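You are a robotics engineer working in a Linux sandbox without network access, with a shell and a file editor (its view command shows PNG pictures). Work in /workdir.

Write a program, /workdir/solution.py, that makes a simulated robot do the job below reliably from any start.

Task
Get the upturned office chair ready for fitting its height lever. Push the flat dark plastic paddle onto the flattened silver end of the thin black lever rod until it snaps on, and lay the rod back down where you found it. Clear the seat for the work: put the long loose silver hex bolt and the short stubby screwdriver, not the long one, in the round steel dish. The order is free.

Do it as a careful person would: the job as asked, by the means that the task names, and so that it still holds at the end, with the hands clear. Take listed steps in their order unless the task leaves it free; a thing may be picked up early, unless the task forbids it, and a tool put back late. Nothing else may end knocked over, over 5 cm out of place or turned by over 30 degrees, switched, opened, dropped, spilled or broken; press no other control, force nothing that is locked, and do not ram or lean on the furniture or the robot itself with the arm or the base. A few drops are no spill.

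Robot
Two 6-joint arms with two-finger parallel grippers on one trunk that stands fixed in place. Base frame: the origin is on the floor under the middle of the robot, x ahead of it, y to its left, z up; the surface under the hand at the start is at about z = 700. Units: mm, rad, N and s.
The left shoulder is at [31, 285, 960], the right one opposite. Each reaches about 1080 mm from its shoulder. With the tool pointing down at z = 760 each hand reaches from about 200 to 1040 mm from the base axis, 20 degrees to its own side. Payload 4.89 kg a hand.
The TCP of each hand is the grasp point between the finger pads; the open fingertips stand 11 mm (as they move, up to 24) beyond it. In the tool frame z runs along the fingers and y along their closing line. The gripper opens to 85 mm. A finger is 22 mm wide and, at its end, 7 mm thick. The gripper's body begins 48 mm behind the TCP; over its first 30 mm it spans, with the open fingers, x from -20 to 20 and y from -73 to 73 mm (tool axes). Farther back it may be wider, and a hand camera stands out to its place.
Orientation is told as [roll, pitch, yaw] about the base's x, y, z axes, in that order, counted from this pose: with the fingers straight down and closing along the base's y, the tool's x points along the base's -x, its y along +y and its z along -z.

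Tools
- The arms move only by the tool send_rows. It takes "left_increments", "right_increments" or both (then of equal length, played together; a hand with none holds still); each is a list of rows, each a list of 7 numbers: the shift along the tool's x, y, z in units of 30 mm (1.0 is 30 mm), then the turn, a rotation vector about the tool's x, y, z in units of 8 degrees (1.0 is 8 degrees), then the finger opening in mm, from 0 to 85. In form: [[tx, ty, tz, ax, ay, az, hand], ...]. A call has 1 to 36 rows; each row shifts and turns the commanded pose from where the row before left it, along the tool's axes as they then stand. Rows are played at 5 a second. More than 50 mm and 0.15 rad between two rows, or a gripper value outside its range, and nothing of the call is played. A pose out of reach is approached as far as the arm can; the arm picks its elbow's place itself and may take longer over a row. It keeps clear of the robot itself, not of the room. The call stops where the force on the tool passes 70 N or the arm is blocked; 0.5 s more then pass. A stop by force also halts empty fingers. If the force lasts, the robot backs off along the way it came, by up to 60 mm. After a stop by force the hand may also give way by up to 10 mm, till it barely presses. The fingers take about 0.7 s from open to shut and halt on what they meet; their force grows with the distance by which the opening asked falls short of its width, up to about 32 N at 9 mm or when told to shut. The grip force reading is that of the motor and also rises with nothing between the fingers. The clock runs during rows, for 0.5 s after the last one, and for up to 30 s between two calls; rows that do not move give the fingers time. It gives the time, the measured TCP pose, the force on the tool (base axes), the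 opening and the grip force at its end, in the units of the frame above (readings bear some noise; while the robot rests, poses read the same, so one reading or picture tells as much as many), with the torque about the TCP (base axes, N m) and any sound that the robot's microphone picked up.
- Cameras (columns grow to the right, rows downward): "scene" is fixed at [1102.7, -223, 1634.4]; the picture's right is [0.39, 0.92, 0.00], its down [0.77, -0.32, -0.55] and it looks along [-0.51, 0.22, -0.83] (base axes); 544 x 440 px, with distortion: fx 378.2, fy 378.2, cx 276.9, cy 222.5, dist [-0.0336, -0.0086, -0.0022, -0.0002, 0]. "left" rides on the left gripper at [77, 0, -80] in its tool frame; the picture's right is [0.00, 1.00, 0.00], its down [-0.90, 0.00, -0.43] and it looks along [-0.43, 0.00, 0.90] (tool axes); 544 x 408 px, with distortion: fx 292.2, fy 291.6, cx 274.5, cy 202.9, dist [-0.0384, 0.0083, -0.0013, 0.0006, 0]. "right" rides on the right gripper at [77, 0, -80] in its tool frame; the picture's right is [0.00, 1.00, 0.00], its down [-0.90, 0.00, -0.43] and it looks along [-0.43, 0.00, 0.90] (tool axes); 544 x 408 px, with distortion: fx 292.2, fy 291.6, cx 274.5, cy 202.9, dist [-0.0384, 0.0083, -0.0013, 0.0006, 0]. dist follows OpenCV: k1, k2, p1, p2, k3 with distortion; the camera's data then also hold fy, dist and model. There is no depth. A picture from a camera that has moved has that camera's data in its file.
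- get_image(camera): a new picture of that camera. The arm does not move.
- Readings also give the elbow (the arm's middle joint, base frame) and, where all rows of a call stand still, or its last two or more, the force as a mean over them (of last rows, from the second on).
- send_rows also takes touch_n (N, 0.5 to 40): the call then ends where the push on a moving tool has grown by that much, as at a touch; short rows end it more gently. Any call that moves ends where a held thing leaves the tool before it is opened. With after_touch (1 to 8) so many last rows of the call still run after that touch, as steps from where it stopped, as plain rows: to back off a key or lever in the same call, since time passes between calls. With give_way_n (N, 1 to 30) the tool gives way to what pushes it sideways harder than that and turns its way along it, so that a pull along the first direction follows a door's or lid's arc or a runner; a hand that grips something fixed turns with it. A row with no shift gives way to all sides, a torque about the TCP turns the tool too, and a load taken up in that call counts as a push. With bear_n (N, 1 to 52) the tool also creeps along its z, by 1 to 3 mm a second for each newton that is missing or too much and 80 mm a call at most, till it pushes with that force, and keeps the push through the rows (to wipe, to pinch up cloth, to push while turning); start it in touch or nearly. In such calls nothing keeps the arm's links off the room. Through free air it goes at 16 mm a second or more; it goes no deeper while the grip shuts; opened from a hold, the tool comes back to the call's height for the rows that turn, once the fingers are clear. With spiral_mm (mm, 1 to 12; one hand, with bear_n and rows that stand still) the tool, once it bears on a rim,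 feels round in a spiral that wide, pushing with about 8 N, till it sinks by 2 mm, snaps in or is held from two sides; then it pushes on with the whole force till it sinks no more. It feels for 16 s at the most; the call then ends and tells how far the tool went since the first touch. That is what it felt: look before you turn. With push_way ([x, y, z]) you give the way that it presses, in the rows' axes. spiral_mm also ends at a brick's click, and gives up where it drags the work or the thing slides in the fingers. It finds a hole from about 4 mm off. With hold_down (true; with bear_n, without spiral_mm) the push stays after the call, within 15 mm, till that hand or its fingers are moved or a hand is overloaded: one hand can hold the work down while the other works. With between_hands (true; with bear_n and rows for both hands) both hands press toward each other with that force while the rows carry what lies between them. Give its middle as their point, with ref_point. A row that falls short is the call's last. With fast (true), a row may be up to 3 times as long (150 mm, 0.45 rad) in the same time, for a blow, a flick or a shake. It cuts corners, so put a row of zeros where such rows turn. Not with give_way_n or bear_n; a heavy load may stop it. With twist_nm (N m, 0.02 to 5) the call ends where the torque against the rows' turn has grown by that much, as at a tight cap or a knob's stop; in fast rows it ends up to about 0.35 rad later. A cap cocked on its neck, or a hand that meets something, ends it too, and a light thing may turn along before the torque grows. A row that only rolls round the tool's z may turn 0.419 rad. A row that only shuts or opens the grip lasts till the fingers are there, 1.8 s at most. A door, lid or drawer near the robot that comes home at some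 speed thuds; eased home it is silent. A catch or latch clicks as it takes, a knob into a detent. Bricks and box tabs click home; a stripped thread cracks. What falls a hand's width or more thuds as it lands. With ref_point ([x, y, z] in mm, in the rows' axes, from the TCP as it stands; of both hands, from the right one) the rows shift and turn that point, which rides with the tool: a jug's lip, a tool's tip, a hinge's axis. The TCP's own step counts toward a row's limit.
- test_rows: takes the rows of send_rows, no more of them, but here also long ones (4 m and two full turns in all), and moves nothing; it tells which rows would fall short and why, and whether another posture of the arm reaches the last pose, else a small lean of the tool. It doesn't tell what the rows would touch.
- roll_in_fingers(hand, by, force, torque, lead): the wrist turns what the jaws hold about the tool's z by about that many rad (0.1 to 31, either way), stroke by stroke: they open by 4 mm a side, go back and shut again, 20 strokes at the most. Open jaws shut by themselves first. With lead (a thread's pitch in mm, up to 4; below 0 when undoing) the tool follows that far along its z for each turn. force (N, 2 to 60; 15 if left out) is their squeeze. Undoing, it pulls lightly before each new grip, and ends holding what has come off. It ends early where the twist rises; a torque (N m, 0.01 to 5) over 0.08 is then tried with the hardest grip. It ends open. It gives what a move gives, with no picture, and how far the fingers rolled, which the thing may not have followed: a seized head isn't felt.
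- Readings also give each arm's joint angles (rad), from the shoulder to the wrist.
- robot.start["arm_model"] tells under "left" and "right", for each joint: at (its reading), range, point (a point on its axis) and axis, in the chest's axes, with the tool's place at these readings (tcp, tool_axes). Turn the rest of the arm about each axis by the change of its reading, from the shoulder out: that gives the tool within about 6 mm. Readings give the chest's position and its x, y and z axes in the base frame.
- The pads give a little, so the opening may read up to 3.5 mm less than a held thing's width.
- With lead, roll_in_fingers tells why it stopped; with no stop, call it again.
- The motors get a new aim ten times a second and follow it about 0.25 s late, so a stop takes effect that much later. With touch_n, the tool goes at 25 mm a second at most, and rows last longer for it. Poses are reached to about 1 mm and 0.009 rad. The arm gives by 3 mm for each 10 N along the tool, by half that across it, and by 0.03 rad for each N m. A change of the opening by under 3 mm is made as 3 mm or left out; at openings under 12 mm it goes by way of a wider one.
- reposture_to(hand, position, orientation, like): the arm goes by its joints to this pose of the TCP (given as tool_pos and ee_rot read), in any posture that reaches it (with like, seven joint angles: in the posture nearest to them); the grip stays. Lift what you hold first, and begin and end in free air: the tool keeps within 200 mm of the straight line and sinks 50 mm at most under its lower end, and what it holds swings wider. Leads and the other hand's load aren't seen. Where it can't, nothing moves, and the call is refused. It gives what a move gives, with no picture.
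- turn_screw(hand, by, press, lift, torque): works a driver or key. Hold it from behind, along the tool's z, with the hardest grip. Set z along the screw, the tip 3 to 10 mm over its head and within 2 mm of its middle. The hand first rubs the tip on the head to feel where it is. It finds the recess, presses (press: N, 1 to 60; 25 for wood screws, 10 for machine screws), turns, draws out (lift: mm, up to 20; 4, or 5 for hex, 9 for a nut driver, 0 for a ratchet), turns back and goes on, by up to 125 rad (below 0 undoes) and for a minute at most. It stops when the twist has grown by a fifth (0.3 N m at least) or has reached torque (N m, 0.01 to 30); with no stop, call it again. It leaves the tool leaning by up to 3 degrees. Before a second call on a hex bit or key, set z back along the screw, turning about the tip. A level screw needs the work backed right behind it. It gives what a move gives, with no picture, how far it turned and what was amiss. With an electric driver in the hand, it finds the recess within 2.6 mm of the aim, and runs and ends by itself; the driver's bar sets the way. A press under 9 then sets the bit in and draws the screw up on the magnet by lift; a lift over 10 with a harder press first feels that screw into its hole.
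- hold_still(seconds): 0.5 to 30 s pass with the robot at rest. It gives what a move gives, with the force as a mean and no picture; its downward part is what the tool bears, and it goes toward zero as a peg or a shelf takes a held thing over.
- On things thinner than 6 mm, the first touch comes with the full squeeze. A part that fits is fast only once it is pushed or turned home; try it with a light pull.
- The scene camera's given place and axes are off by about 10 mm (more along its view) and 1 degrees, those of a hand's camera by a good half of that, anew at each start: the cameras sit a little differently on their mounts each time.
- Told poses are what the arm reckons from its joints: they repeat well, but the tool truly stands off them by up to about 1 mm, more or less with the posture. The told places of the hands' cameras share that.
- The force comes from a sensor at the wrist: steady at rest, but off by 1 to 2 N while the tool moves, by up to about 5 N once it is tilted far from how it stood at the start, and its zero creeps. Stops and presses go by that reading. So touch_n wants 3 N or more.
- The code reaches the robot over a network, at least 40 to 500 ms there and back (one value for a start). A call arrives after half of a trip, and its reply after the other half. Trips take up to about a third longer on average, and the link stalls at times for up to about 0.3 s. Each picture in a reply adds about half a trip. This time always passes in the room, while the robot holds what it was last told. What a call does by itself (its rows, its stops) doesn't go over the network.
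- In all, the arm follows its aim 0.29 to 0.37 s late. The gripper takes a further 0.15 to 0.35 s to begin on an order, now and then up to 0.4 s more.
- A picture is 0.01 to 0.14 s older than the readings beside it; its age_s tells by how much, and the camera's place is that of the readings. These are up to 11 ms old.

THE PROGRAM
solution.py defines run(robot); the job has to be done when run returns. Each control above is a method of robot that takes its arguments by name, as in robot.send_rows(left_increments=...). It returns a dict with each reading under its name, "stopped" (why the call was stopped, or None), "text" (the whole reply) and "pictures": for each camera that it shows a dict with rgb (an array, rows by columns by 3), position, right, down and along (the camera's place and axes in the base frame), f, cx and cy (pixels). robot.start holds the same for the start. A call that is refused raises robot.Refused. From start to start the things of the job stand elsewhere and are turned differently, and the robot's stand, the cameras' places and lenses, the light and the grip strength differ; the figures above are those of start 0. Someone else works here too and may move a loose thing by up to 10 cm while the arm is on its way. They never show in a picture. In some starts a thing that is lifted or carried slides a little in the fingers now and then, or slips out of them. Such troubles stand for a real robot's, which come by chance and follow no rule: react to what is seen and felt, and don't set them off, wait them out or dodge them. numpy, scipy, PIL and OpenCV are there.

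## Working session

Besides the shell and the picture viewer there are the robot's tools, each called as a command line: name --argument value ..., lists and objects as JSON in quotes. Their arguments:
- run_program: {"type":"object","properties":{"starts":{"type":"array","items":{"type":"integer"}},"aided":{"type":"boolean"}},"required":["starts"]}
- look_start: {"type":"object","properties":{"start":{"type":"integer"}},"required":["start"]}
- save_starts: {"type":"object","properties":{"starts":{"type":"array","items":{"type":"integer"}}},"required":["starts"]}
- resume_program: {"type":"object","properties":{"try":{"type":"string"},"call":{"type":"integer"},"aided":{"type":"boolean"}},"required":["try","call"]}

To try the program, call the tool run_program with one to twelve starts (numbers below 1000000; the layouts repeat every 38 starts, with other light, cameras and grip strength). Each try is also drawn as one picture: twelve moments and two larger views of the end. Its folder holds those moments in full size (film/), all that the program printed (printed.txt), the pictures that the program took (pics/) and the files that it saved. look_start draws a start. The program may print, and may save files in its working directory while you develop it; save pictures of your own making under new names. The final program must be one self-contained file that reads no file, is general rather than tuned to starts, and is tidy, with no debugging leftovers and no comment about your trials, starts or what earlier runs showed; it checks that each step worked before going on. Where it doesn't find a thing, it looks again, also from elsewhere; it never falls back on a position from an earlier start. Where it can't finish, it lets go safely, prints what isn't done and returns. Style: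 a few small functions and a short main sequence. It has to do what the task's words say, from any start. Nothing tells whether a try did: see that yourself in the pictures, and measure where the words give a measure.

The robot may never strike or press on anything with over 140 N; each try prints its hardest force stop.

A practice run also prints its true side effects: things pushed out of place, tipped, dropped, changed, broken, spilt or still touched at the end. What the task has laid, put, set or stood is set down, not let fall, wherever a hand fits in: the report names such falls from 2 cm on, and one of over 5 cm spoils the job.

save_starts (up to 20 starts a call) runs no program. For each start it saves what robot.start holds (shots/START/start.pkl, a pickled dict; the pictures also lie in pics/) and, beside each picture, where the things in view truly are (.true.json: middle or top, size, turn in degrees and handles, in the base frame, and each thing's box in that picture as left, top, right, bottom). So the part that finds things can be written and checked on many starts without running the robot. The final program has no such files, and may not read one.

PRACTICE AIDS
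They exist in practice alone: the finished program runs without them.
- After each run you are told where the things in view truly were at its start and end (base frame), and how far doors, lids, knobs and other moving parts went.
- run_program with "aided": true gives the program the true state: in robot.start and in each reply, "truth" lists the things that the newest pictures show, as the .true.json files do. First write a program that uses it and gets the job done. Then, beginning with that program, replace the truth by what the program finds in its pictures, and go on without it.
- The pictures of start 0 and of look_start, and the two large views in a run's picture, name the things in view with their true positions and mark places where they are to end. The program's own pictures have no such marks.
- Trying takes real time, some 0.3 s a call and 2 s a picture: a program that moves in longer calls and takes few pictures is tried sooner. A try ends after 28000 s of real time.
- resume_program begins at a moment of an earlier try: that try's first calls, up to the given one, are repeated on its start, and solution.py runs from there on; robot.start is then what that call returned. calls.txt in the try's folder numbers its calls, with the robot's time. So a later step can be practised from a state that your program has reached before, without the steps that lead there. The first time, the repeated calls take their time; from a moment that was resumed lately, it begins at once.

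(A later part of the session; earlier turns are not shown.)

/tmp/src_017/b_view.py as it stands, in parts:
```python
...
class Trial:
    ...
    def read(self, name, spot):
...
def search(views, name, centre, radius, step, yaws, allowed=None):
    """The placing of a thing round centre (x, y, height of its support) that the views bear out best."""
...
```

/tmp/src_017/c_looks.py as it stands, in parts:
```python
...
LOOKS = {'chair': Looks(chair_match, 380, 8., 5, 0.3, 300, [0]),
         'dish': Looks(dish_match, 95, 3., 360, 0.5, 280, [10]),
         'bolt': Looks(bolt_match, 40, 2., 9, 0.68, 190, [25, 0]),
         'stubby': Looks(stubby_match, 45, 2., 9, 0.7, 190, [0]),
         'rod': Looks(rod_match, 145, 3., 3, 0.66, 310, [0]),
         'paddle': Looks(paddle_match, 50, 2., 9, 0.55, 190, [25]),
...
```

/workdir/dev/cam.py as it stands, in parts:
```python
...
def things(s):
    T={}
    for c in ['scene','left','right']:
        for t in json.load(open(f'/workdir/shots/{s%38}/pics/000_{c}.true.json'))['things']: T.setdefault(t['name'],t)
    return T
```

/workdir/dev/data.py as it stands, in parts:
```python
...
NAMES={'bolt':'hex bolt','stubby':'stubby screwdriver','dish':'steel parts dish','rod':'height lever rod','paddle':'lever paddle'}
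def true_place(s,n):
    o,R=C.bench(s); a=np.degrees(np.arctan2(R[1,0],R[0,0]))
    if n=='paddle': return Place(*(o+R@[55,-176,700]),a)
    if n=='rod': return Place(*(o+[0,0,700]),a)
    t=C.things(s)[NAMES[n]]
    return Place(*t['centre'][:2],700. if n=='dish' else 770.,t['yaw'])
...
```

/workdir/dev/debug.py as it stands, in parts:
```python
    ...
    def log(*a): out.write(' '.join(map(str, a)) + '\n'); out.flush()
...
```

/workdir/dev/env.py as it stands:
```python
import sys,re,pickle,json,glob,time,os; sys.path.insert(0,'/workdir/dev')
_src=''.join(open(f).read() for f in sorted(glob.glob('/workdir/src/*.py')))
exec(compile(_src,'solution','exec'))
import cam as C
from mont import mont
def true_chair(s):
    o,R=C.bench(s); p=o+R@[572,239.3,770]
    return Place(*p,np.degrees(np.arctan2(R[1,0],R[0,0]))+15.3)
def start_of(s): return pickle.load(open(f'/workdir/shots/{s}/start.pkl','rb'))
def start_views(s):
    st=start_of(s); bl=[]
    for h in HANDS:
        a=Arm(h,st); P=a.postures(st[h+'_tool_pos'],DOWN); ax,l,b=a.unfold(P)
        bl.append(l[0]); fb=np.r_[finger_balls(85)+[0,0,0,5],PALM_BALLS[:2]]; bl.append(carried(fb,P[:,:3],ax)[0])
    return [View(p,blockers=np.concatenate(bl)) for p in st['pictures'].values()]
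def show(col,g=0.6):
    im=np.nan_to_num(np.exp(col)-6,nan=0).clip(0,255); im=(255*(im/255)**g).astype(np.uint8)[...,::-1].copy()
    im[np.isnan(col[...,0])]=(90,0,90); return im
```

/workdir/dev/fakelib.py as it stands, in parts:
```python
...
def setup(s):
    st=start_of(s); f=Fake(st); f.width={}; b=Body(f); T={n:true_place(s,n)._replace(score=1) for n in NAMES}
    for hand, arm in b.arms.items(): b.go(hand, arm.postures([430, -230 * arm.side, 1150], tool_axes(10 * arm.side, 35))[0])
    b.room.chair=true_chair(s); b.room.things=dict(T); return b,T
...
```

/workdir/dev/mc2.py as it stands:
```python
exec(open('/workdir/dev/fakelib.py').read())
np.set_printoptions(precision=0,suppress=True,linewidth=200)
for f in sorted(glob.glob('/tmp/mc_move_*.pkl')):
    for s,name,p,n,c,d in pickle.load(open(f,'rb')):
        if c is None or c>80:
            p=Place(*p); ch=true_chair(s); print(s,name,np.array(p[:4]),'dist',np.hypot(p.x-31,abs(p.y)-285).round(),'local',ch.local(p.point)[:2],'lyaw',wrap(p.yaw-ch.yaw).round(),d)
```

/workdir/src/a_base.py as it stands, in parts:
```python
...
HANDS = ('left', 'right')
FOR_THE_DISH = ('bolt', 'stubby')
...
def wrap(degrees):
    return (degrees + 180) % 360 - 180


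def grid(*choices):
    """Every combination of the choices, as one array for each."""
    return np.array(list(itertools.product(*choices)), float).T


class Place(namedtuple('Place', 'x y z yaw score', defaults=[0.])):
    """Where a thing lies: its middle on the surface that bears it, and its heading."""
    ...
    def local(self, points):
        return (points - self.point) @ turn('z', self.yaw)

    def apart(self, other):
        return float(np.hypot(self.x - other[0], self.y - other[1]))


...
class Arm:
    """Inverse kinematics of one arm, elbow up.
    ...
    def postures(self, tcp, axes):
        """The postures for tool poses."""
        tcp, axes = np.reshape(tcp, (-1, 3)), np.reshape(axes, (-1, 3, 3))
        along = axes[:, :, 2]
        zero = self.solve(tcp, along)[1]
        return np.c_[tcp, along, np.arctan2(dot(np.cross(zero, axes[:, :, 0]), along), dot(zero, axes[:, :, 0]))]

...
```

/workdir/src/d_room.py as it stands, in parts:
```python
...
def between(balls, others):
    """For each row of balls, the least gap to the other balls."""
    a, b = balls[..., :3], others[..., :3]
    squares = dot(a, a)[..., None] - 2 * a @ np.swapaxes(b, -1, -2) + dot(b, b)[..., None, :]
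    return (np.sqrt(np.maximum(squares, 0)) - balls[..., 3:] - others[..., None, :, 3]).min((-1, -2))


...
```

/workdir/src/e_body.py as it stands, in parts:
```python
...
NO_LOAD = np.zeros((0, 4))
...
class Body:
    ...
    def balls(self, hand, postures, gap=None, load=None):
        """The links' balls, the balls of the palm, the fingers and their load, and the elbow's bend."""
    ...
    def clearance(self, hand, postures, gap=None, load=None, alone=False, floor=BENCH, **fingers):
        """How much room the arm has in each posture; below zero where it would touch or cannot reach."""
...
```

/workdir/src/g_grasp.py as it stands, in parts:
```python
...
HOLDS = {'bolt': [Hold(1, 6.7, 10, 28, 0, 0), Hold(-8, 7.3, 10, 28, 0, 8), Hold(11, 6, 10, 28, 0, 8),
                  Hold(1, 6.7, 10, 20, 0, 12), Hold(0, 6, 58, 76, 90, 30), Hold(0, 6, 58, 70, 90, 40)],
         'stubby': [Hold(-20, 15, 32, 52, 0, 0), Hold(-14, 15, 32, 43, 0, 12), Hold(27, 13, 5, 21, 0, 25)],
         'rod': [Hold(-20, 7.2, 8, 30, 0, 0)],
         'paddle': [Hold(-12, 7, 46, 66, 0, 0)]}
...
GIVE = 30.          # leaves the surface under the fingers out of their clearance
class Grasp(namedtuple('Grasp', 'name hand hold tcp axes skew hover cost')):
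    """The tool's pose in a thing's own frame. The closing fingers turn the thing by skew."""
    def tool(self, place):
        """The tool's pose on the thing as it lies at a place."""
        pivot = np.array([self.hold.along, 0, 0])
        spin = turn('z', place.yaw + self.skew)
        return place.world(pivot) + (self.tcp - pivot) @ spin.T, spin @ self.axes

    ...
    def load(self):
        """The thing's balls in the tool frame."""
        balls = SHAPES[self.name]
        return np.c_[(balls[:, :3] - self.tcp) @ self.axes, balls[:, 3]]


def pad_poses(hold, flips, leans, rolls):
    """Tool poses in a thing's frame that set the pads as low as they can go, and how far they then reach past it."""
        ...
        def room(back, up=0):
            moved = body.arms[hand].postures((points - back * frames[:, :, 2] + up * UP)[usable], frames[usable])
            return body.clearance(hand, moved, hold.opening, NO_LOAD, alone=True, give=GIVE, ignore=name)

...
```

View /workdir/runs/021_start106/film.png

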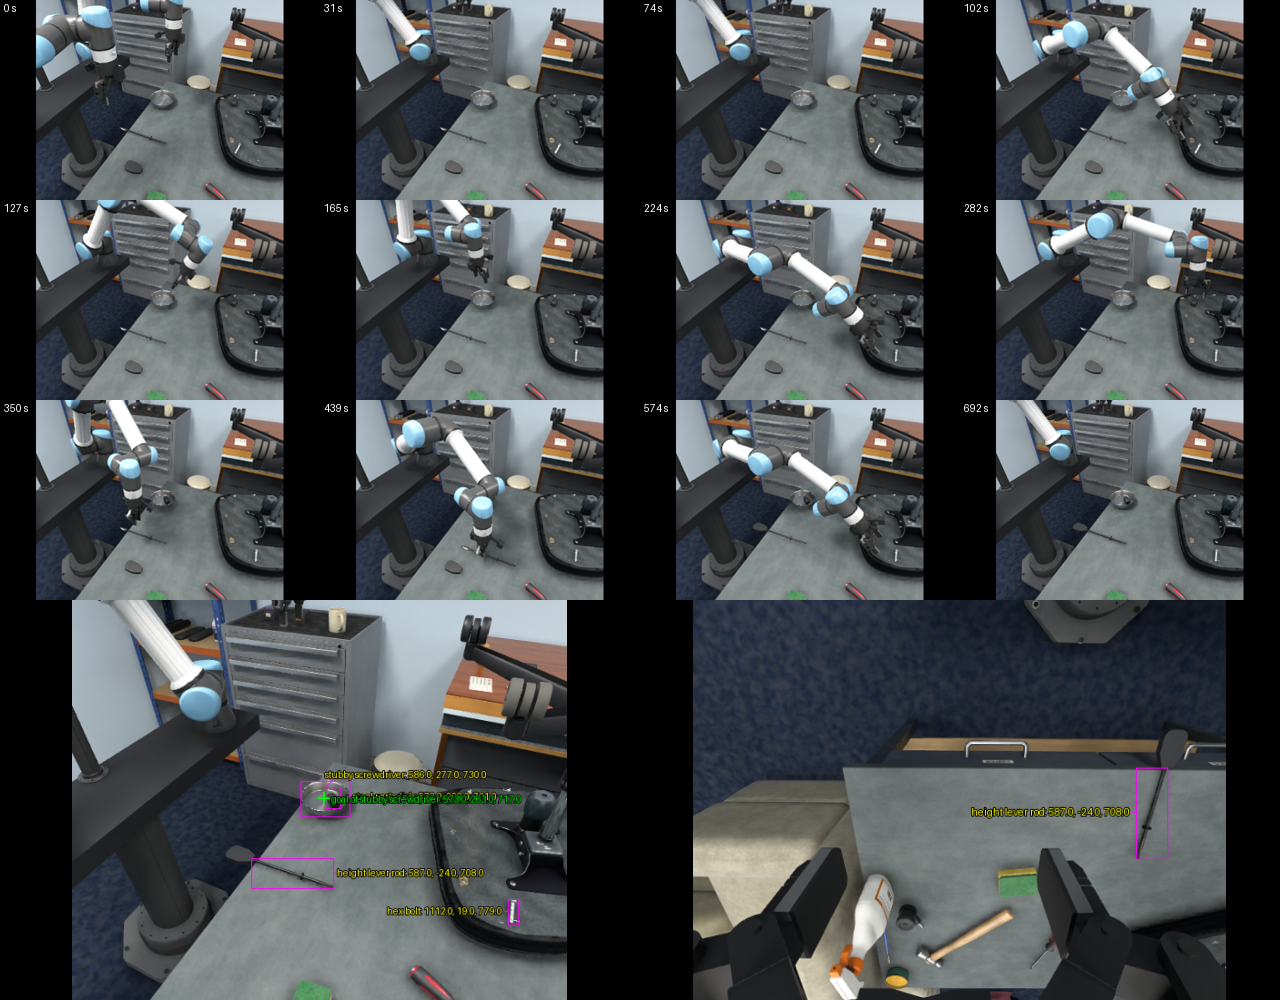

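```bash
cd /workdir; cat > dev/t30.py <<'E'
exec(open('/workdir/dev/fakelib.py').read())
np.set_printoptions(precision=1,suppress=True,linewidth=200)
for s,bolt in ((30,Place(1113,19,770,-90)),(32,Place(1123,-89,770,-157))):
 b,T=setup(s); b.room.things['bolt']=bolt
 print(s,'chair',np.array(b.room.chair),'local',b.room.chair.local(bolt.point),'stubby',np.array(T['stubby']),'orig',np.array(T['bolt']))
 for hand in HANDS:
  for hold,skew in [(HOLDS['bolt'][4],0)]+[(HOLDS['bolt'][0],k) for k in (-48,-24,0,24,48)]:
   hold=hold._replace(opening=hold.opening+0.3*abs(skew))
   flips,lean,roll=grid((0,180),range(-80,81,5),range(-60,61,10))
   tcps,axes,depth=pad_poses(hold,flips,lean,roll)
   pts,fr=Grasp('bolt',hand,hold,tcps,axes,skew,0,0).tool(bolt)
   P=b.arms[hand].postures(pts,fr); links,own,bend=b.balls(hand,P,hold.opening,NO_LOAD); palm,rest=np.split(own,[4],1)
   c=np.c_[b.room.clearance(links[:,6:])-4,b.room.clearance(palm)-4,b.room.clearance(rest,give=GIVE,ignore='bolt'),between(own,links[:,:15])-10]
   ok=np.flatnonzero((bend>0.05)&(depth>0)); ok=ok[np.argsort(-c[ok].min(1))][:3]
   print(hand,hold.heading,skew,len(ok))
   for i in ok: print('   ',flips[i],lean[i],roll[i],'depth',depth[i].round(1),'bend',bend[i].round(2),c[i])
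E
python3 dev/t30.py
```

```text
30 chair [1158.   215.3  770.    15.3    0. ] local [ -95.2 -177.5    0. ] stubby [984. 352. 770.  77.   1.] orig [1035.   25.  770. -104.    1.]
left 90 0 0
left 0 -48 0
left 0 -24 0
left 0 0 0
left 0 24 0
left 0 48 0
right 90 0 0
right 0 -48 0
right 0 -24 0
right 0 0 0
right 0 24 0
right 0 48 0
32 chair [1158.   115.3  770.    15.3    0. ] local [ -87.7 -187.8    0. ] stubby [ 975.  153.  770. -160.    1.] orig [1054. -107.  770. -155.    1.]
left 90 0 0
left 0 -48 0
left 0 -24 0
left 0 0 0
left 0 24 0
left 0 48 0
right 90 0 0
right 0 -48 0
right 0 -24 0
right 0 0 0
right 0 24 0
right 0 48 0
```

```bash
cd /workdir; cat > dev/t31.py <<'E'
exec(open('/workdir/dev/fakelib.py').read())
np.set_printoptions(precision=0,suppress=True,linewidth=200)
for s in range(38):
    st=start_of(s); A={h:Arm(h,st) for h in HANDS}; ch=true_chair(s); out=[]
    for n in FOR_THE_DISH:
        p=true_place(s,n); d={h:np.linalg.norm(p.point+[0,0,6]-A[h].base) for h in HANDS}; h=min(d,key=d.get)
        w=p.point-A[h].base
        out.append(f'{n} {h[0]} {d[h]:.0f} loc{ch.local(p.point)[:2]} rel{abs(wrap(2*(p.yaw-np.degrees(np.arctan2(w[1],w[0]))))/2):.0f}')
    print(s,np.array(ch[:4]),A['left'].base,*out)
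E
python3 dev/t31.py; (python3 dev/mc.py 0 move 12 > /tmp/mc0.txt 2>&1 &) ; (python3 dev/mc.py 1 move 12 > /tmp/mc1.txt 2>&1 &)
```

```text
0 [958. 115. 770.  15.] [ 60. 420. 960.] bolt l 846 loc[-96.  76.] rel23 stubby r 995 loc[ -34. -191.] rel55
1 [1158.  115.  770.   15.] [ 60. 420. 960.] bolt l 961 loc[-160.  115.] rel27 stubby l 986 loc[-189.   23.] rel7
2 [1058.  165.  770.   15.] [ 60. 420. 960.] bolt l 945 loc[-22. 201.] rel46 stubby l 956 loc[-122.  -22.] rel14
3 [1108.  215.  770.   15.] [ 60. 420. 960.] bolt l 841 loc[-176.  219.] rel36 stubby l 1001 loc[-106.  -21.] rel53
4 [1108.  165.  770.   15.] [ 60. 420. 960.] bolt l 933 loc[-149.   70.] rel61 stubby l 990 loc[-166.  -63.] rel37
5 [1058.  215.  770.   15.] [ 60. 420. 960.] bolt l 912 loc[-107.   66.] rel17 stubby l 1076 loc[ -60. -175.] rel80
6 [908.  65. 770.  15.] [ 60. 420. 960.] bolt l 759 loc[-123.  140.] rel58 stubby r 983 loc[  15. -147.] rel7
7 [1108.  215.  770.   15.] [ 60. 420. 960.] bolt l 896 loc[-121.  209.] rel69 stubby l 988 loc[-153.  -70.] rel41
8 [1108.  165.  770.   15.] [ 60. 420. 960.] bolt l 951 loc[-86. 156.] rel67 stubby l 1006 loc[-98.  11.] rel35
9 [ 971. -242.  770.  -30.] [ 60. 420. 960.] bolt r 906 loc[-182.  113.] rel8 stubby r 926 loc[  88. -159.] rel23
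10 [1108.  215.  770.   15.] [ 60. 420. 960.] bolt l 941 loc[-84. 176.] rel29 stubby l 1020 loc[-159. -134.] rel44
11 [1108.  215.  770.   15.] [ 60. 420. 960.] bolt l 905 loc[-165.   76.] rel74 stubby l 1003 loc[-106.  -25.] rel21
12 [1108.  165.  770.   15.] [ 60. 420. 960.] bolt l 932 loc[-107.  153.] rel2 stubby l 970 loc[-188.  -57.] rel41
13 [1158.  215.  770.   15.] [ 60. 420. 960.] bolt l 972 loc[-82. 244.] rel12 stubby l 1020 loc[-105.   43.] rel53
14 [1158.  215.  770.   15.] [ 60. 420. 960.] bolt l 996 loc[-134.   42.] rel4 stubby l 1018 loc[-177.  -75.] rel44
15 [1108.  115.  770.   15.] [ 60. 420. 960.] bolt l 1026 loc[-85.  21.] rel86 stubby r 1040 loc[-141.  -81.] rel46
16 [1108.  215.  770.   15.] [ 60. 420. 960.] bolt l 846 loc[-180.  193.] rel12 stubby l 951 loc[-165.  -18.] rel33
17 [1158.  215.  770.   15.] [ 60. 420. 960.] bolt l 980 loc[-160.   26.] rel23 stubby l 962 loc[-138.  115.] rel9
18 [1158.  165.  770.   15.] [ 60. 420. 960.] bolt l 1023 loc[-131.   15.] rel86 stubby r 1075 loc[-164. -130.] rel80
19 [1058.  165.  770.   15.] [ 60. 420. 960.] bolt l 843 loc[-148.  166.] rel37 stubby l 1012 loc[-123. -118.] rel45
20 [1108.  165.  770.   15.] [ 60. 420. 960.] bolt l 1010 loc[-98.   3.] rel55 stubby r 1010 loc[-183. -139.] rel22
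21 [1108.  165.  770.   15.] [ 60. 420. 960.] bolt l 887 loc[-153.  163.] rel4 stubby l 1041 loc[-137. -110.] rel86
22 [1108.  115.  770.   15.] [ 60. 420. 960.] bolt r 1011 loc[-160. -183.] rel54 stubby l 1013 loc[-160.  -60.] rel16
23 [1108.  215.  770.   15.] [ 60. 420. 960.] bolt l 989 loc[-92.  33.] rel49 stubby l 1028 loc[-168. -159.] rel73
24 [1108.  115.  770.   15.] [ 60. 420. 960.] bolt l 876 loc[-175.  167.] rel14 stubby r 1020 loc[-161.  -87.] rel13
25 [1008.  165.  770.   15.] [ 60. 420. 960.] bolt l 849 loc[-151.   46.] rel21 stubby r 1052 loc[ -44. -171.] rel82
26 [1042. -242.  770.  -30.] [ 60. 420. 960.] bolt r 1054 loc[-114.  168.] rel57 stubby r 938 loc[  26. -170.] rel34
27 [1108.  215.  770.   15.] [ 60. 420. 960.] bolt l 1069 loc[-122. -168.] rel42 stubby l 983 loc[-121.  -10.] rel59
28 [1108.  115.  770.   15.] [ 60. 420. 960.] bolt l 896 loc[-194.   94.] rel39 stubby r 1034 loc[-136. -179.] rel46
29 [1158.  215.  770.   15.] [ 60. 420. 960.] bolt l 966 loc[-131.  120.] rel50 stubby l 1070 loc[-91. -38.] rel20
30 [1158.  215.  770.   15.] [ 60. 420. 960.] bolt l 1068 loc[-169. -151.] rel82 stubby l 945 loc[-132.  178.] rel81
31 [1058.  165.  770.   15.] [ 60. 420. 960.] bolt r 989 loc[-154. -172.] rel11 stubby l 947 loc[-127.  -13.] rel46
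32 [1158.  115.  770.   15.] [ 60. 420. 960.] bolt r 1058 loc[-159. -187.] rel8 stubby l 971 loc[-167.   85.] rel36
33 [1108.  215.  770.   15.] [ 60. 420. 960.] bolt l 932 loc[-80. 220.] rel61 stubby l 1041 loc[-122. -119.] rel61
34 [1058.  165.  770.   15.] [ 60. 420. 960.] bolt l 835 loc[-187.  107.] rel28 stubby r 1004 loc[-140. -159.] rel50
35 [1058.  165.  770.   15.] [ 60. 420. 960.] bolt l 974 loc[-126.  -59.] rel90 stubby r 978 loc[-171. -136.] rel30
36 [1108.  165.  770.   15.] [ 60. 420. 960.] bolt l 954 loc[-61. 210.] rel16 stubby l 917 loc[-188.   36.] rel8
37 [1158.  115.  770.   15.] [ 60. 420. 960.] bolt l 998 loc[-138.   78.] rel81 stubby l 1002 loc[-178.    9.] rel25
```

```bash
cd /workdir; cat dev/debug.py; cat dev/lg.sh; cat src/c_looks.py
```

```text
import time as _time, pickle as _pickle, traceback as _tb
_run = run
_NAMES = {'bolt': 'hex bolt', 'stubby': 'stubby screwdriver', 'dish': 'steel parts dish', 'rod': 'height lever rod', 'paddle': 'lever paddle', 'lever': 'height lever rod'}
def run(robot):
    np.set_printoptions(precision=1, suppress=True, linewidth=200)
    out = open('log.txt', 'w'); G = globals(); S = {'truth': {}, 'n': 0, 'body': None}; views = []
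    def log(*a): out.write(' '.join(map(str, a)) + '\n'); out.flush()
    def P(p): return 'None' if p is None else f'({p.x:.1f},{p.y:.1f},{p.z:.0f} y{p.yaw:.1f} s{p.score:.2f})'
    def T(n):
        t = S['truth'].get(_NAMES.get(n)); return '' if t is None else f"true {t['centre']} y{t.get('yaw')} tilt{t.get('tilt')}"
    class Spy:
        start = robot.start; Refused = robot.Refused
        def __getattr__(s, k):
            def f(**kw):
                r = getattr(robot, k)(**kw); S['n'] += 1
                if 'truth' in r and k == 'get_image': S['truth'] = {t['name']: t for t in r['truth']}
                if k == 'send_rows':
                    h = 'left' if 'left_increments' in kw else 'right'
                    extra = [l for l in r['text'].split('\n') if l and not l.startswith(('left_', 'right_', 'left joints', 'right joints', 'chest', 'time', 'truth'))]
                    opts = {a: b for a, b in kw.items() if 'incr' not in a and a != 'push_way'}
                    if extra or r['stopped'] or 'bear_n' in opts or kw[h + '_increments'][-1][6] == 0:
                        log(f"   #{S['n']} t{r['time']:.0f} {h} {len(kw[h + '_increments'])}r", opts or '', np.array(r[h + '_tool_pos']), 'F', np.array(r[h + '_force']), 'gap', r[h + '_finger_gap'], r[h + '_grip_force'], ' '.join(extra).replace('the force on the tool changed by as much as was asked; the commanded pose now lies on the row\'s line, as far along as the tool got', 'TOUCH').replace('; the commanded pose is now the measured one', '')[:300])
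                return r
            return f
    def wrapf(name, before=None, after=None):
        f = G[name]
        def g(*a, **k):
            if before: before(*a, **k)
            r = f(*a, **k)
            if after: after(r, *a, **k)
            return r
        G[name] = g
    def keep(r, room, vs, name, centre, radius):
        log(f"  #{S['n']} sight {name} r{radius}", P(r), T(name))
        for i, view in enumerate(vs[::-1]): views.append((S['n'] - i, name, view.picture, view.eye, view.axes, view.blockers, tuple(r), S['truth'].get(_NAMES[name])))
    def init(body, *a): S['body'] = body
    def inhand(body, *a):
        if 'truth' not in robot.start: return
        for h in HANDS:
            g = body.held[h]
            if g:
                for cam in (h, 'scene'):
                    body.robot.get_image(camera=cam); t = S['truth'].get(_NAMES[g.name])
                    if t:
                        tcp, ax = body.pose(h); R = ax @ g.axes.T
                        mid = {'bolt': 8.5, 'stubby': 16, 'rod': 8, 'lever': 8, 'paddle': 7}[g.name]
                        log('   inhand', g.name, (np.array(t['centre']) - tcp) @ R + g.tcp - [0, 0, mid], 'dyaw', round(wrap(t['yaw'] + 90 * (g.name in ('rod', 'lever', 'paddle')) - np.degrees(np.arctan2(R[1, 0], R[0, 0]))), 1), 'tilt', t.get('tilt')); break
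    wrapf('sight', after=keep)
    def sl(r, view, name, place):
        log(f"  #{S['n']} still {name}", r, T(name)); views.append((S['n'], name, view.picture, view.eye, view.axes, view.blockers, tuple(place), S['truth'].get(_NAMES[name])))
    wrapf('still_lies', after=sl)
    wrapf('plan_fitting', after=lambda r, body, rod, paddle: log('plan', r[0].hand, np.r_[rod.local(r[2].point), r[2].yaw - rod.yaw], 'depth', depth_on_blade(rod, paddle)))
    wrapf('survey', init, lambda r, body: log('chair', P(body.room.chair), 'mounts', body.mount['left'][:3], body.mount['right'][:3]))
    wrapf('pick_up', lambda body, g: log(f"#{S['n']} PICK {g.name} {g.hand} tilt{np.degrees(np.arccos(-g.axes[2,2])):.0f} roll{np.degrees(np.arcsin(g.axes[2,1])):.0f} sk{g.skew} {tuple(g.hold)} hv{g.hover} c{g.cost:.0f}"))
    wrapf('set_down', lambda body, hand, tcp: (log(f"#{S['n']} SET", tcp), inhand(body)))
    wrapf('push_home', lambda body, g, site, d: (log(f"#{S['n']} PUSH", P(site)), inhand(body)), lambda r, *a: log('pushed', r))
    wrapf('holds_fast', after=lambda r, *a: log('fast', r))
    wrapf('recover', lambda body: log(f"#{S['n']} RECOVER"))
    G['print'] = lambda *a: log('PRINT', *a)
    try: _run(Spy())
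    except Exception: log(_tb.format_exc()); raise
    finally:
        log('cpu', round(_time.process_time())); _pickle.dump(views, open('views.pkl', 'wb'))
#!/bin/bash
# lg.sh run [grep pattern]: compact log
sed -e 's/stopped in row/@row/' -e "s/{'touch_n': \([0-9.]*\)}/T\1/" -e 's/  */ /g' -e 's/\.0\([],]\)/\1/g' /workdir/runs/$1/log.txt | grep -E "${2:-.}" | cut -c1-${3:-230}


# ---------------------------------------------------------------- what the things look like

SEAT_MIDDLE = np.array([-30., 23.])     # from the column, in the chair's axes, like the outline of the seat's cover
COVER = np.array([(-40, -222), (20, -216), (80, -199), (128, -181), (149, -157), (161, -100), (162, -10), (161, 92),
                  (152, 188), (140, 230), (92, 259), (20, 267), (-70, 266), (-148, 248), (-220, 182), (-221, 110),
                  (-218, 20), (-215, -70), (-209, -136), (-193, -181), (-154, -209), (-100, -221)])
SIDES = (-1, 1)
FITTED = -134.                          # the paddle's middle from the rod's, once it is on


def line(a, b, up, count):
    return [(*spot, up) for spot in np.linspace(a, b, count + 1)]


def circle(radius, up, count):
    return [(radius * np.cos(angle), radius * np.sin(angle), up) for angle in np.linspace(0, 2 * np.pi, count + 1)]


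def seat_outline(scale, up):
    return [(*spot, up) for spot in SEAT_MIDDLE + scale * (COVER - SEAT_MIDDLE)]


def chair_match(trial):
    """A grey cover inside a black rim, paler bench round it, and a black plate with four screws on it."""
    cover = zip(seat_outline(0.97, 0), seat_outline(1.025, 0))
    bench = zip(seat_outline(1.2, -70), seat_outline(1.05, -35))
    plate = [((way * 70, v, 0), (way * 46, v, 0)) for way in SIDES for v in (-40, 0, 40)]
    plate += [((u, 5 + way * 122, 0), (u, 5 + way * 109, 0)) for way in SIDES for u in (-50, -20, 20, 50)]
    corners = [(ahead * 76, 5 + way * 100, way) for ahead in SIDES for way in SIDES]
    screws = [((u, v, 4), (u, v + way * 11, 4), (u * 1.12, v, 4), (u * 0.85, v, 4)) for u, v, way in corners]
    return (0.35 * trial.contrast('light', 0.4, cover) + 0.25 * trial.contrast('light', 1, bench)
            + 0.25 * trial.contrast('light', 0.4, plate) + 0.15 * trial.contrast('light', 0.8, screws))


def dish_match(trial):
    """A round rim over a round floor, less green than the bench."""
    bench = zip(circle(92, 41, 16), circle(60, 41, 16))
    return (0.65 * trial.edges(circle(74.5, 41, 40)) + 0.2 * trial.edges(circle(63.5, 12, 24))
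            + 0.15 * trial.contrast('green', 0.03, bench))


def steel(trial, pairs):
    """Bare steel shows as bright, except in the steel dish, where it shows by its fine detail."""
    return trial.contrast(*(('detail', 0.5) if trial.centre[2] == DISH_FLOOR else ('light', 0.5)), pairs)


def bolt_match(trial):
    """A steel bar of the right length, with a wider head."""
    bar = [((u, 0, up), (u, -11, up), (u, 11, up)) for u, up in zip(range(-14, 27, 6), [8] * 3 + [5] * 4)]
    ends = [((25, 0, 5), (35, 0, 5)), ((-26, 0, 8), (-37, 0, 8))]
    head = [((-25, way * 6, 10), (25, way * 8.5, 5)) for way in SIDES]
    sides = [line((-19, way * 4.5), (28, way * 4.5), 7, 6) for way in SIDES]
    faces = [line((-29, -9), (-29, 9), 10, 3), line((29, -3), (29, 3), 5, 1)]
    faces += [line((-21.5, way * 6), (-21.5, way * 9), 10, 1) for way in SIDES]
    return (0.4 * steel(trial, bar) + 0.15 * steel(trial, ends) + 0.13 * steel(trial, head)
            + 0.2 * trial.edges(*sides) + 0.12 * trial.edges(*faces))


def stubby_match(trial):
    """A yellow collar between a fat dark handle and a short steel shaft."""
    collar = [((8, v, 14), (-10, v, 14), (24, v, 14)) for v in (-5, 0, 5)]
    shaft = [((u, 0, 14), (u, -8, 14), (u, 8, 14)) for u in (18, 23, 28, 33)]
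    handle = [line((-39, way * 16), (-5, way * 15), 16, 5) for way in SIDES]
    return 0.4 * trial.contrast('yellow', 0.4, collar) + 0.35 * steel(trial, shaft) + 0.25 * trial.edges(*handle)


def shank_match(trial):
    """A thin dark bar with a collar."""
    spots = [(u, 4 * round(2 + u / 100)) for u in range(-85, 135, 12)]
    bar = [((u, way * 9, up), (u, way * 2.5, up)) for u, up in spots for way in SIDES]
    sides = [line((u - 1, way * 4), (u + 1, way * 4), up, 1) for u, up in spots[::2] for way in SIDES]
    collar = [((52 + ahead * 9, way * 7.5, 12), (52, way * 7.5, 12)) for way in SIDES for ahead in SIDES]
    end = [((142, way * 1.5, 12), (133, way * 1.5, 12)) for way in SIDES]
    return (0.4 * trial.contrast('light', 0.4, bar) + 0.24 * trial.edges(*sides)
            + 0.24 * trial.contrast('light', 0.4, collar) + 0.12 * trial.contrast('light', 0.3, end))


def rod_match(trial):
    """The shank, sloping down to a pale blade."""
    blade = [((u, 0, 4), (u + 36, way * 3, 4)) for u in (-120, -112, -104) for way in SIDES]
    return 0.85 * shank_match(trial) + 0.15 * trial.contrast('light', 0.5, blade)


def paddle_outline(middle, up):
    lines = [line((38.5, -12), (38.5, 12), up, 3), line((-38.5, -12), (-38.5, 12), up, 3)]
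    for way in SIDES:
        lines += [line((-26, way * 23), (8, way * 23), up, 4), line((10, way * 23), (38, way * 13), up, 4),
                  line((-37, way * 16), (-31, way * 22), up, 1)]
    return [np.add(spots, (middle, 0, 0)) for spots in lines]


def paddle_match(trial):
    """An outline that tapers to the socket, less green and mostly darker than the bench."""
    rim = [((u, way * (v + 8), 14), (u, way * (v - 5), 14)) for way in SIDES
           for u, v in ((-25, 23), (-10, 23), (5, 23), (20, 19), (32, 15))]
    rim += [((way * 47, v, 14), (way * 33, v, 14)) for way in SIDES for v in (-7, 7)]
    return (0.55 * trial.edges(*paddle_outline(0, 14)) + 0.3 * trial.contrast('green', 0.04, rim)
            + 0.15 * trial.contrast('light', 0.3, rim))


def lever_match(trial):
    """The shank with the paddle over its blade."""
    return 0.5 * shank_match(trial) + 0.5 * trial.edges(*paddle_outline(FITTED, 12))


Looks = namedtuple('Looks', 'match reach step stride sure distance slants')
Looks.__doc__ = """How to find a thing: its score, how far its spots lie from its middle, the coarse search's steps
in place and heading, the score that proves it, and the distance and slants from which it shows best."""
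LOOKS = {'chair': Looks(chair_match, 380, 8., 5, 0.3, 300, [0]),
         'dish': Looks(dish_match, 95, 3., 360, 0.5, 280, [10]),
         'bolt': Looks(bolt_match, 40, 2., 9, 0.68, 190, [25, 0]),
         'stubby': Looks(stubby_match, 45, 2., 9, 0.7, 190, [0]),
         'rod': Looks(rod_match, 145, 3., 3, 0.66, 310, [0]),
         'paddle': Looks(paddle_match, 50, 2., 9, 0.55, 190, [25]),
         'lever': Looks(lever_match, 175, 3., 3, 0.64, 380, [0])}
```

```bash
cd /workdir; sleep 420; cat /tmp/mc0.txt /tmp/mc1.txt; for d in runs/0*; do [ -f $d/log.txt ] && grep -H "has moved" $d/log.txt; done | cut -c1-120
```

```text
0 stubby 13 76 66 13 53 13 55 48 18 62 13 44
4 bolt 21 21 21 60 33 43 24 21 24 75 24 21
8 stubby 17 17 17 15 33 15 52 95 33 13 15 13
14 bolt 21 21 21 44 21 21 71 55 46 21 21 21
18 bolt -- 46 -- 33 108 67 68 30 33 30 53 21
18 stubby 17 -- -- 20 -- -- 74 17 20 51 -- 29
22 bolt 21 21 70 44 94 52 105 79 21 51 58 86
1 bolt 57 33 27 21 17 36 28 72 21 44 14 18
5 stubby 25 48 54 35 -- -- 63 -- -- 34 37 51
9 stubby 15 42 60 42 42 17 14 15 79 42 23 60
11 bolt 21 19 17 24 36 21 21 30 44 107 36 53
13 stubby 12 15 13 132 42 15 15 15 11 17 20 14
15 bolt 95 53 53 33 71 48 31 53 27 33 -- 45
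15 stubby 22 106 53 73 55 55 49 24 21 68 35 88
17 stubby 39 14 20 14 71 12 40 39 39 39 14 12
19 stubby 17 17 21 37 18 107 15 37 19 36 17 15
21 stubby 74 16 39 21 22 103 55 15 52 52 75 38
23 stubby 138 24 22 23 35 78 88 21 74 82 -- 35
runs/014_start47/log.txt:PRINT the stubby has moved
runs/014_start64/log.txt:PRINT the stubby has moved
runs/017_start43/log.txt:PRINT Trouble: the rod has moved.
runs/017_start43/log.txt:PRINT Trouble: the rod has moved.
```

```bash
cd /workdir; cat > dev/moves.py <<'E'
import sys,re,glob
exec(open('/workdir/dev/data.py').read())
for f in sorted(glob.glob('/workdir/runs/*/log.txt')):
    run=f.split('/')[-2]
    if len(sys.argv)>1 and not run.startswith(tuple(sys.argv[1:])): continue
    s=int(re.search(r'start(\d+)',run).group(1)); out=[]; picked=set(); done=set()
    for l in open(f):
        m=re.search(r'PICK (\w+)',l)
        if m: last=m.group(1)
        m=re.search(r'gap [\d.]+ [\d.]+',l)
        if 'SET' in l or 'PUSH' in l or 'left the tool' in l: picked.add(last)
        if 'PUSH' in l: picked|={'rod','paddle'}
        m=re.search(r'#(\d+) sight (\w+) r130 \(([-\d.]+),([-\d.]+),(\d+) y([-\d.]+) s([-\d.]+)',l)
        if m and m.group(2) in NAMES and m.group(2) not in picked|done:
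            n=m.group(2); x,y,z,yaw,sc=map(float,m.groups()[2:]); t=true_place(s%38,n)
            if sc>LOOKS[n].sure and t.apart((x,y))>15: out.append(f'{n}#{m.group(1)} d({x-t.x:.0f},{y-t.y:.0f}) dz{z-t.z:.0f} dyaw{wrap(yaw-t.yaw):.0f}'); done.add(n)
    print(run,*out)
E
python3 dev/moves.py 01 02 2>&1 | tail -70
```

```text
013_start3
013_start4 bolt#35 d(-28,49) dz0 dyaw7
014_start38
014_start43 dish#76 d(-42,-53) dz0 dyaw56
014_start47
014_start53
014_start54
014_start56 dish#114 d(27,-48) dz0 dyaw-93
014_start64
014_start67
017_start43 bolt#40 d(-57,-30) dz0 dyaw-5
017_start47
017_start53
017_start54
017_start56
017_start67
019_start50
019_start53
019_start65 bolt#53 d(-33,55) dz0 dyaw4
019_start68
019_start76
019_start81 stubby#105 d(13,-8) dz0 dyaw21
020_start1
020_start12
020_start3
020_start9
021_start100
021_start101 bolt#44 d(32,-90) dz0 dyaw-14
021_start102
021_start103 bolt#42 d(-75,56) dz0 dyaw-10
021_start104 bolt#38 d(23,-55) dz0 dyaw-4
021_start105
021_start106 bolt#56 d(79,-6) dz0 dyaw14
021_start107 bolt#58 d(101,16) dz0 dyaw-8
021_start108 bolt#38 d(70,20) dz0 dyaw1
021_start109
021_start110
021_start111
```

```bash
cd /workdir; cat /tmp/mc0.txt /tmp/mc1.txt | tail -32; python3 dev/mc2.py | grep None; python3 - <<'E'
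import json,glob
f=sorted(glob.glob('/workdir/shots/30/pics/*.true.json'))
for g in f:
    d=json.load(open(g)); print(g,[ (t['name'],t.get('size')) for t in (d if isinstance(d,list) else d['things'])])
E
```

```text
0 stubby 13 76 66 13 53 13 55 48 18 62 13 44
4 bolt 21 21 21 60 33 43 24 21 24 75 24 21
8 stubby 17 17 17 15 33 15 52 95 33 13 15 13
14 bolt 21 21 21 44 21 21 71 55 46 21 21 21
18 bolt -- 46 -- 33 108 67 68 30 33 30 53 21
18 stubby 17 -- -- 20 -- -- 74 17 20 51 -- 29
22 bolt 21 21 70 44 94 52 105 79 21 51 58 86
24 stubby 15 40 75 20 36 36 42 15 34 31 29 22
26 bolt 27 -- -- 54 26 27 30 27 -- -- 35 54
28 stubby 51 24 20 48 62 76 34 78 17 64 20 40
30 bolt 56 -- 56 56 -- -- 60 -- -- 44 53 46
30 stubby 8 60 10 41 51 58 51 11 35 24 60 72
1 bolt 57 33 27 21 17 36 28 72 21 44 14 18
5 stubby 25 48 54 35 -- -- 63 -- -- 34 37 51
9 stubby 15 42 60 42 42 17 14 15 79 42 23 60
11 bolt 21 19 17 24 36 21 21 30 44 107 36 53
13 stubby 12 15 13 132 42 15 15 15 11 17 20 14
15 bolt 95 53 53 33 71 48 31 53 27 33 -- 45
15 stubby 22 106 53 73 55 55 49 24 21 68 35 88
17 stubby 39 14 20 14 71 12 40 39 39 39 14 12
19 stubby 17 17 21 37 18 107 15 37 19 36 17 15
21 stubby 74 16 39 21 22 103 55 15 52 52 75 38
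23 stubby 138 24 22 23 35 78 88 21 74 82 -- 35
25 stubby 45 20 30 30 19 45 47 -- -- 171 27 --
27 bolt 37 24 27 -- 76 24 -- 24 -- 27 -- --
27 stubby 60 35 15 49 29 48 51 15 15 15 141 42
29 bolt 32 53 44 28 24 21 21 21 38 81 26 21
31 stubby 13 23 119 15 17 13 15 105 113 74 13 15
18 stubby [1087.   14.  770.  -82.] dist 1091.0 local [-108. -127.] lyaw -97.0 None
18 stubby [1080.   20.  770.  -69.] dist 1082.0 local [-114. -119.] lyaw -84.0 None
18 stubby [1076.   45.  770.  -85.] dist 1072.0 local [-111.  -95.] lyaw -100.0 None
22 bolt [1077.  -88.  770.  -35.] dist 1064.0 local [ -84. -188.] lyaw -50.0 None
26 bolt [1123.  -17.  770. -110.] dist 1124.0 local [-41. 236.] lyaw -80.0 None
26 bolt [1115.  -57.  770. -103.] dist 1108.0 local [-28. 198.] lyaw -73.0 None
26 bolt [1059.  -76.  770. -102.] dist 1050.0 local [-67. 154.] lyaw -72.0 None
30 bolt [1076.   -6.  770. -111.] dist 1081.0 local [-138. -192.] lyaw -126.0 None
30 bolt [1082.  102.  770. -104.] dist 1066.0 local [-103.  -89.] lyaw -119.0 None
30 bolt [1081.   -5.  770. -114.] dist 1087.0 local [-132. -192.] lyaw -129.0 None
32 bolt [1111.  -54.  770. -161.] dist 1104.0 local [ -90. -151.] lyaw -176.0 None
32 bolt [1109.  -88.  770. -147.] dist 1096.0 local [-101. -184.] lyaw -162.0 None
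5 stubby [1088.   45.  770. -108.] dist 1083.0 local [ -16. -172.] lyaw -123.0 None
5 stubby [1104.   53.  770.  -99.] dist 1098.0 local [   1. -168.] lyaw -114.0 None
15 bolt [1025.   30.  770. -108.] dist 1027.0 local [-102.  -61.] lyaw -123.0 None
23 stubby [1064.   15.  770.   87.] dist 1067.0 local [ -96. -181.] lyaw 72.0 None
25 stubby [1087.   23.  770.  -73.] dist 1088.0 local [  39. -158.] lyaw -88.0 None
27 bolt [1113.   51.  770.  -64.] dist 1107.0 local [ -38. -160.] lyaw -79.0 None
27 bolt [1039.   89.  770.  -59.] dist 1027.0 local [-100. -103.] lyaw -74.0 None
27 bolt [1127.   41.  770.  -68.] dist 1123.0 local [ -28. -173.] lyaw -83.0 None
/workdir/shots/30/pics/000_left.true.json [('height lever rod', [20.0, 20.0, 274.0]), ('hex bolt', [58.0, 20.0, 17.0]), ('steel parts dish', [150.0, 146.0, 42.0]), ('stubby screwdriver', [95.0, 32.0, 32.0]), ('lever paddle', [46.0, 14.0, 77.0]), ('castor', [45.0, 18.0, 71.0]), ('third castor wheel', None)]
/workdir/shots/30/pics/000_right.true.json [('height lever rod', [20.0, 20.0, 274.0]), ('hex bolt', [58.0, 20.0, 17.0]), ('steel parts dish', [150.0, 146.0, 42.0]), ('stubby screwdriver', [95.0, 32.0, 32.0]), ('lever paddle', [46.0, 14.0, 77.0]), ('castor', [45.0, 18.0, 71.0]), ('third castor wheel', None)]
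/workdir/shots/30/pics/000_scene.true.json [('height lever rod', [20.0, 20.0, 274.0]), ('hex bolt', [58.0, 20.0, 17.0]), ('steel parts dish', [150.0, 146.0, 42.0]), ('stubby screwdriver', [95.0, 32.0, 32.0]), ('lever paddle', [46.0, 14.0, 77.0]), ('castor', [45.0, 18.0, 71.0]), ('third castor wheel', None)]
```

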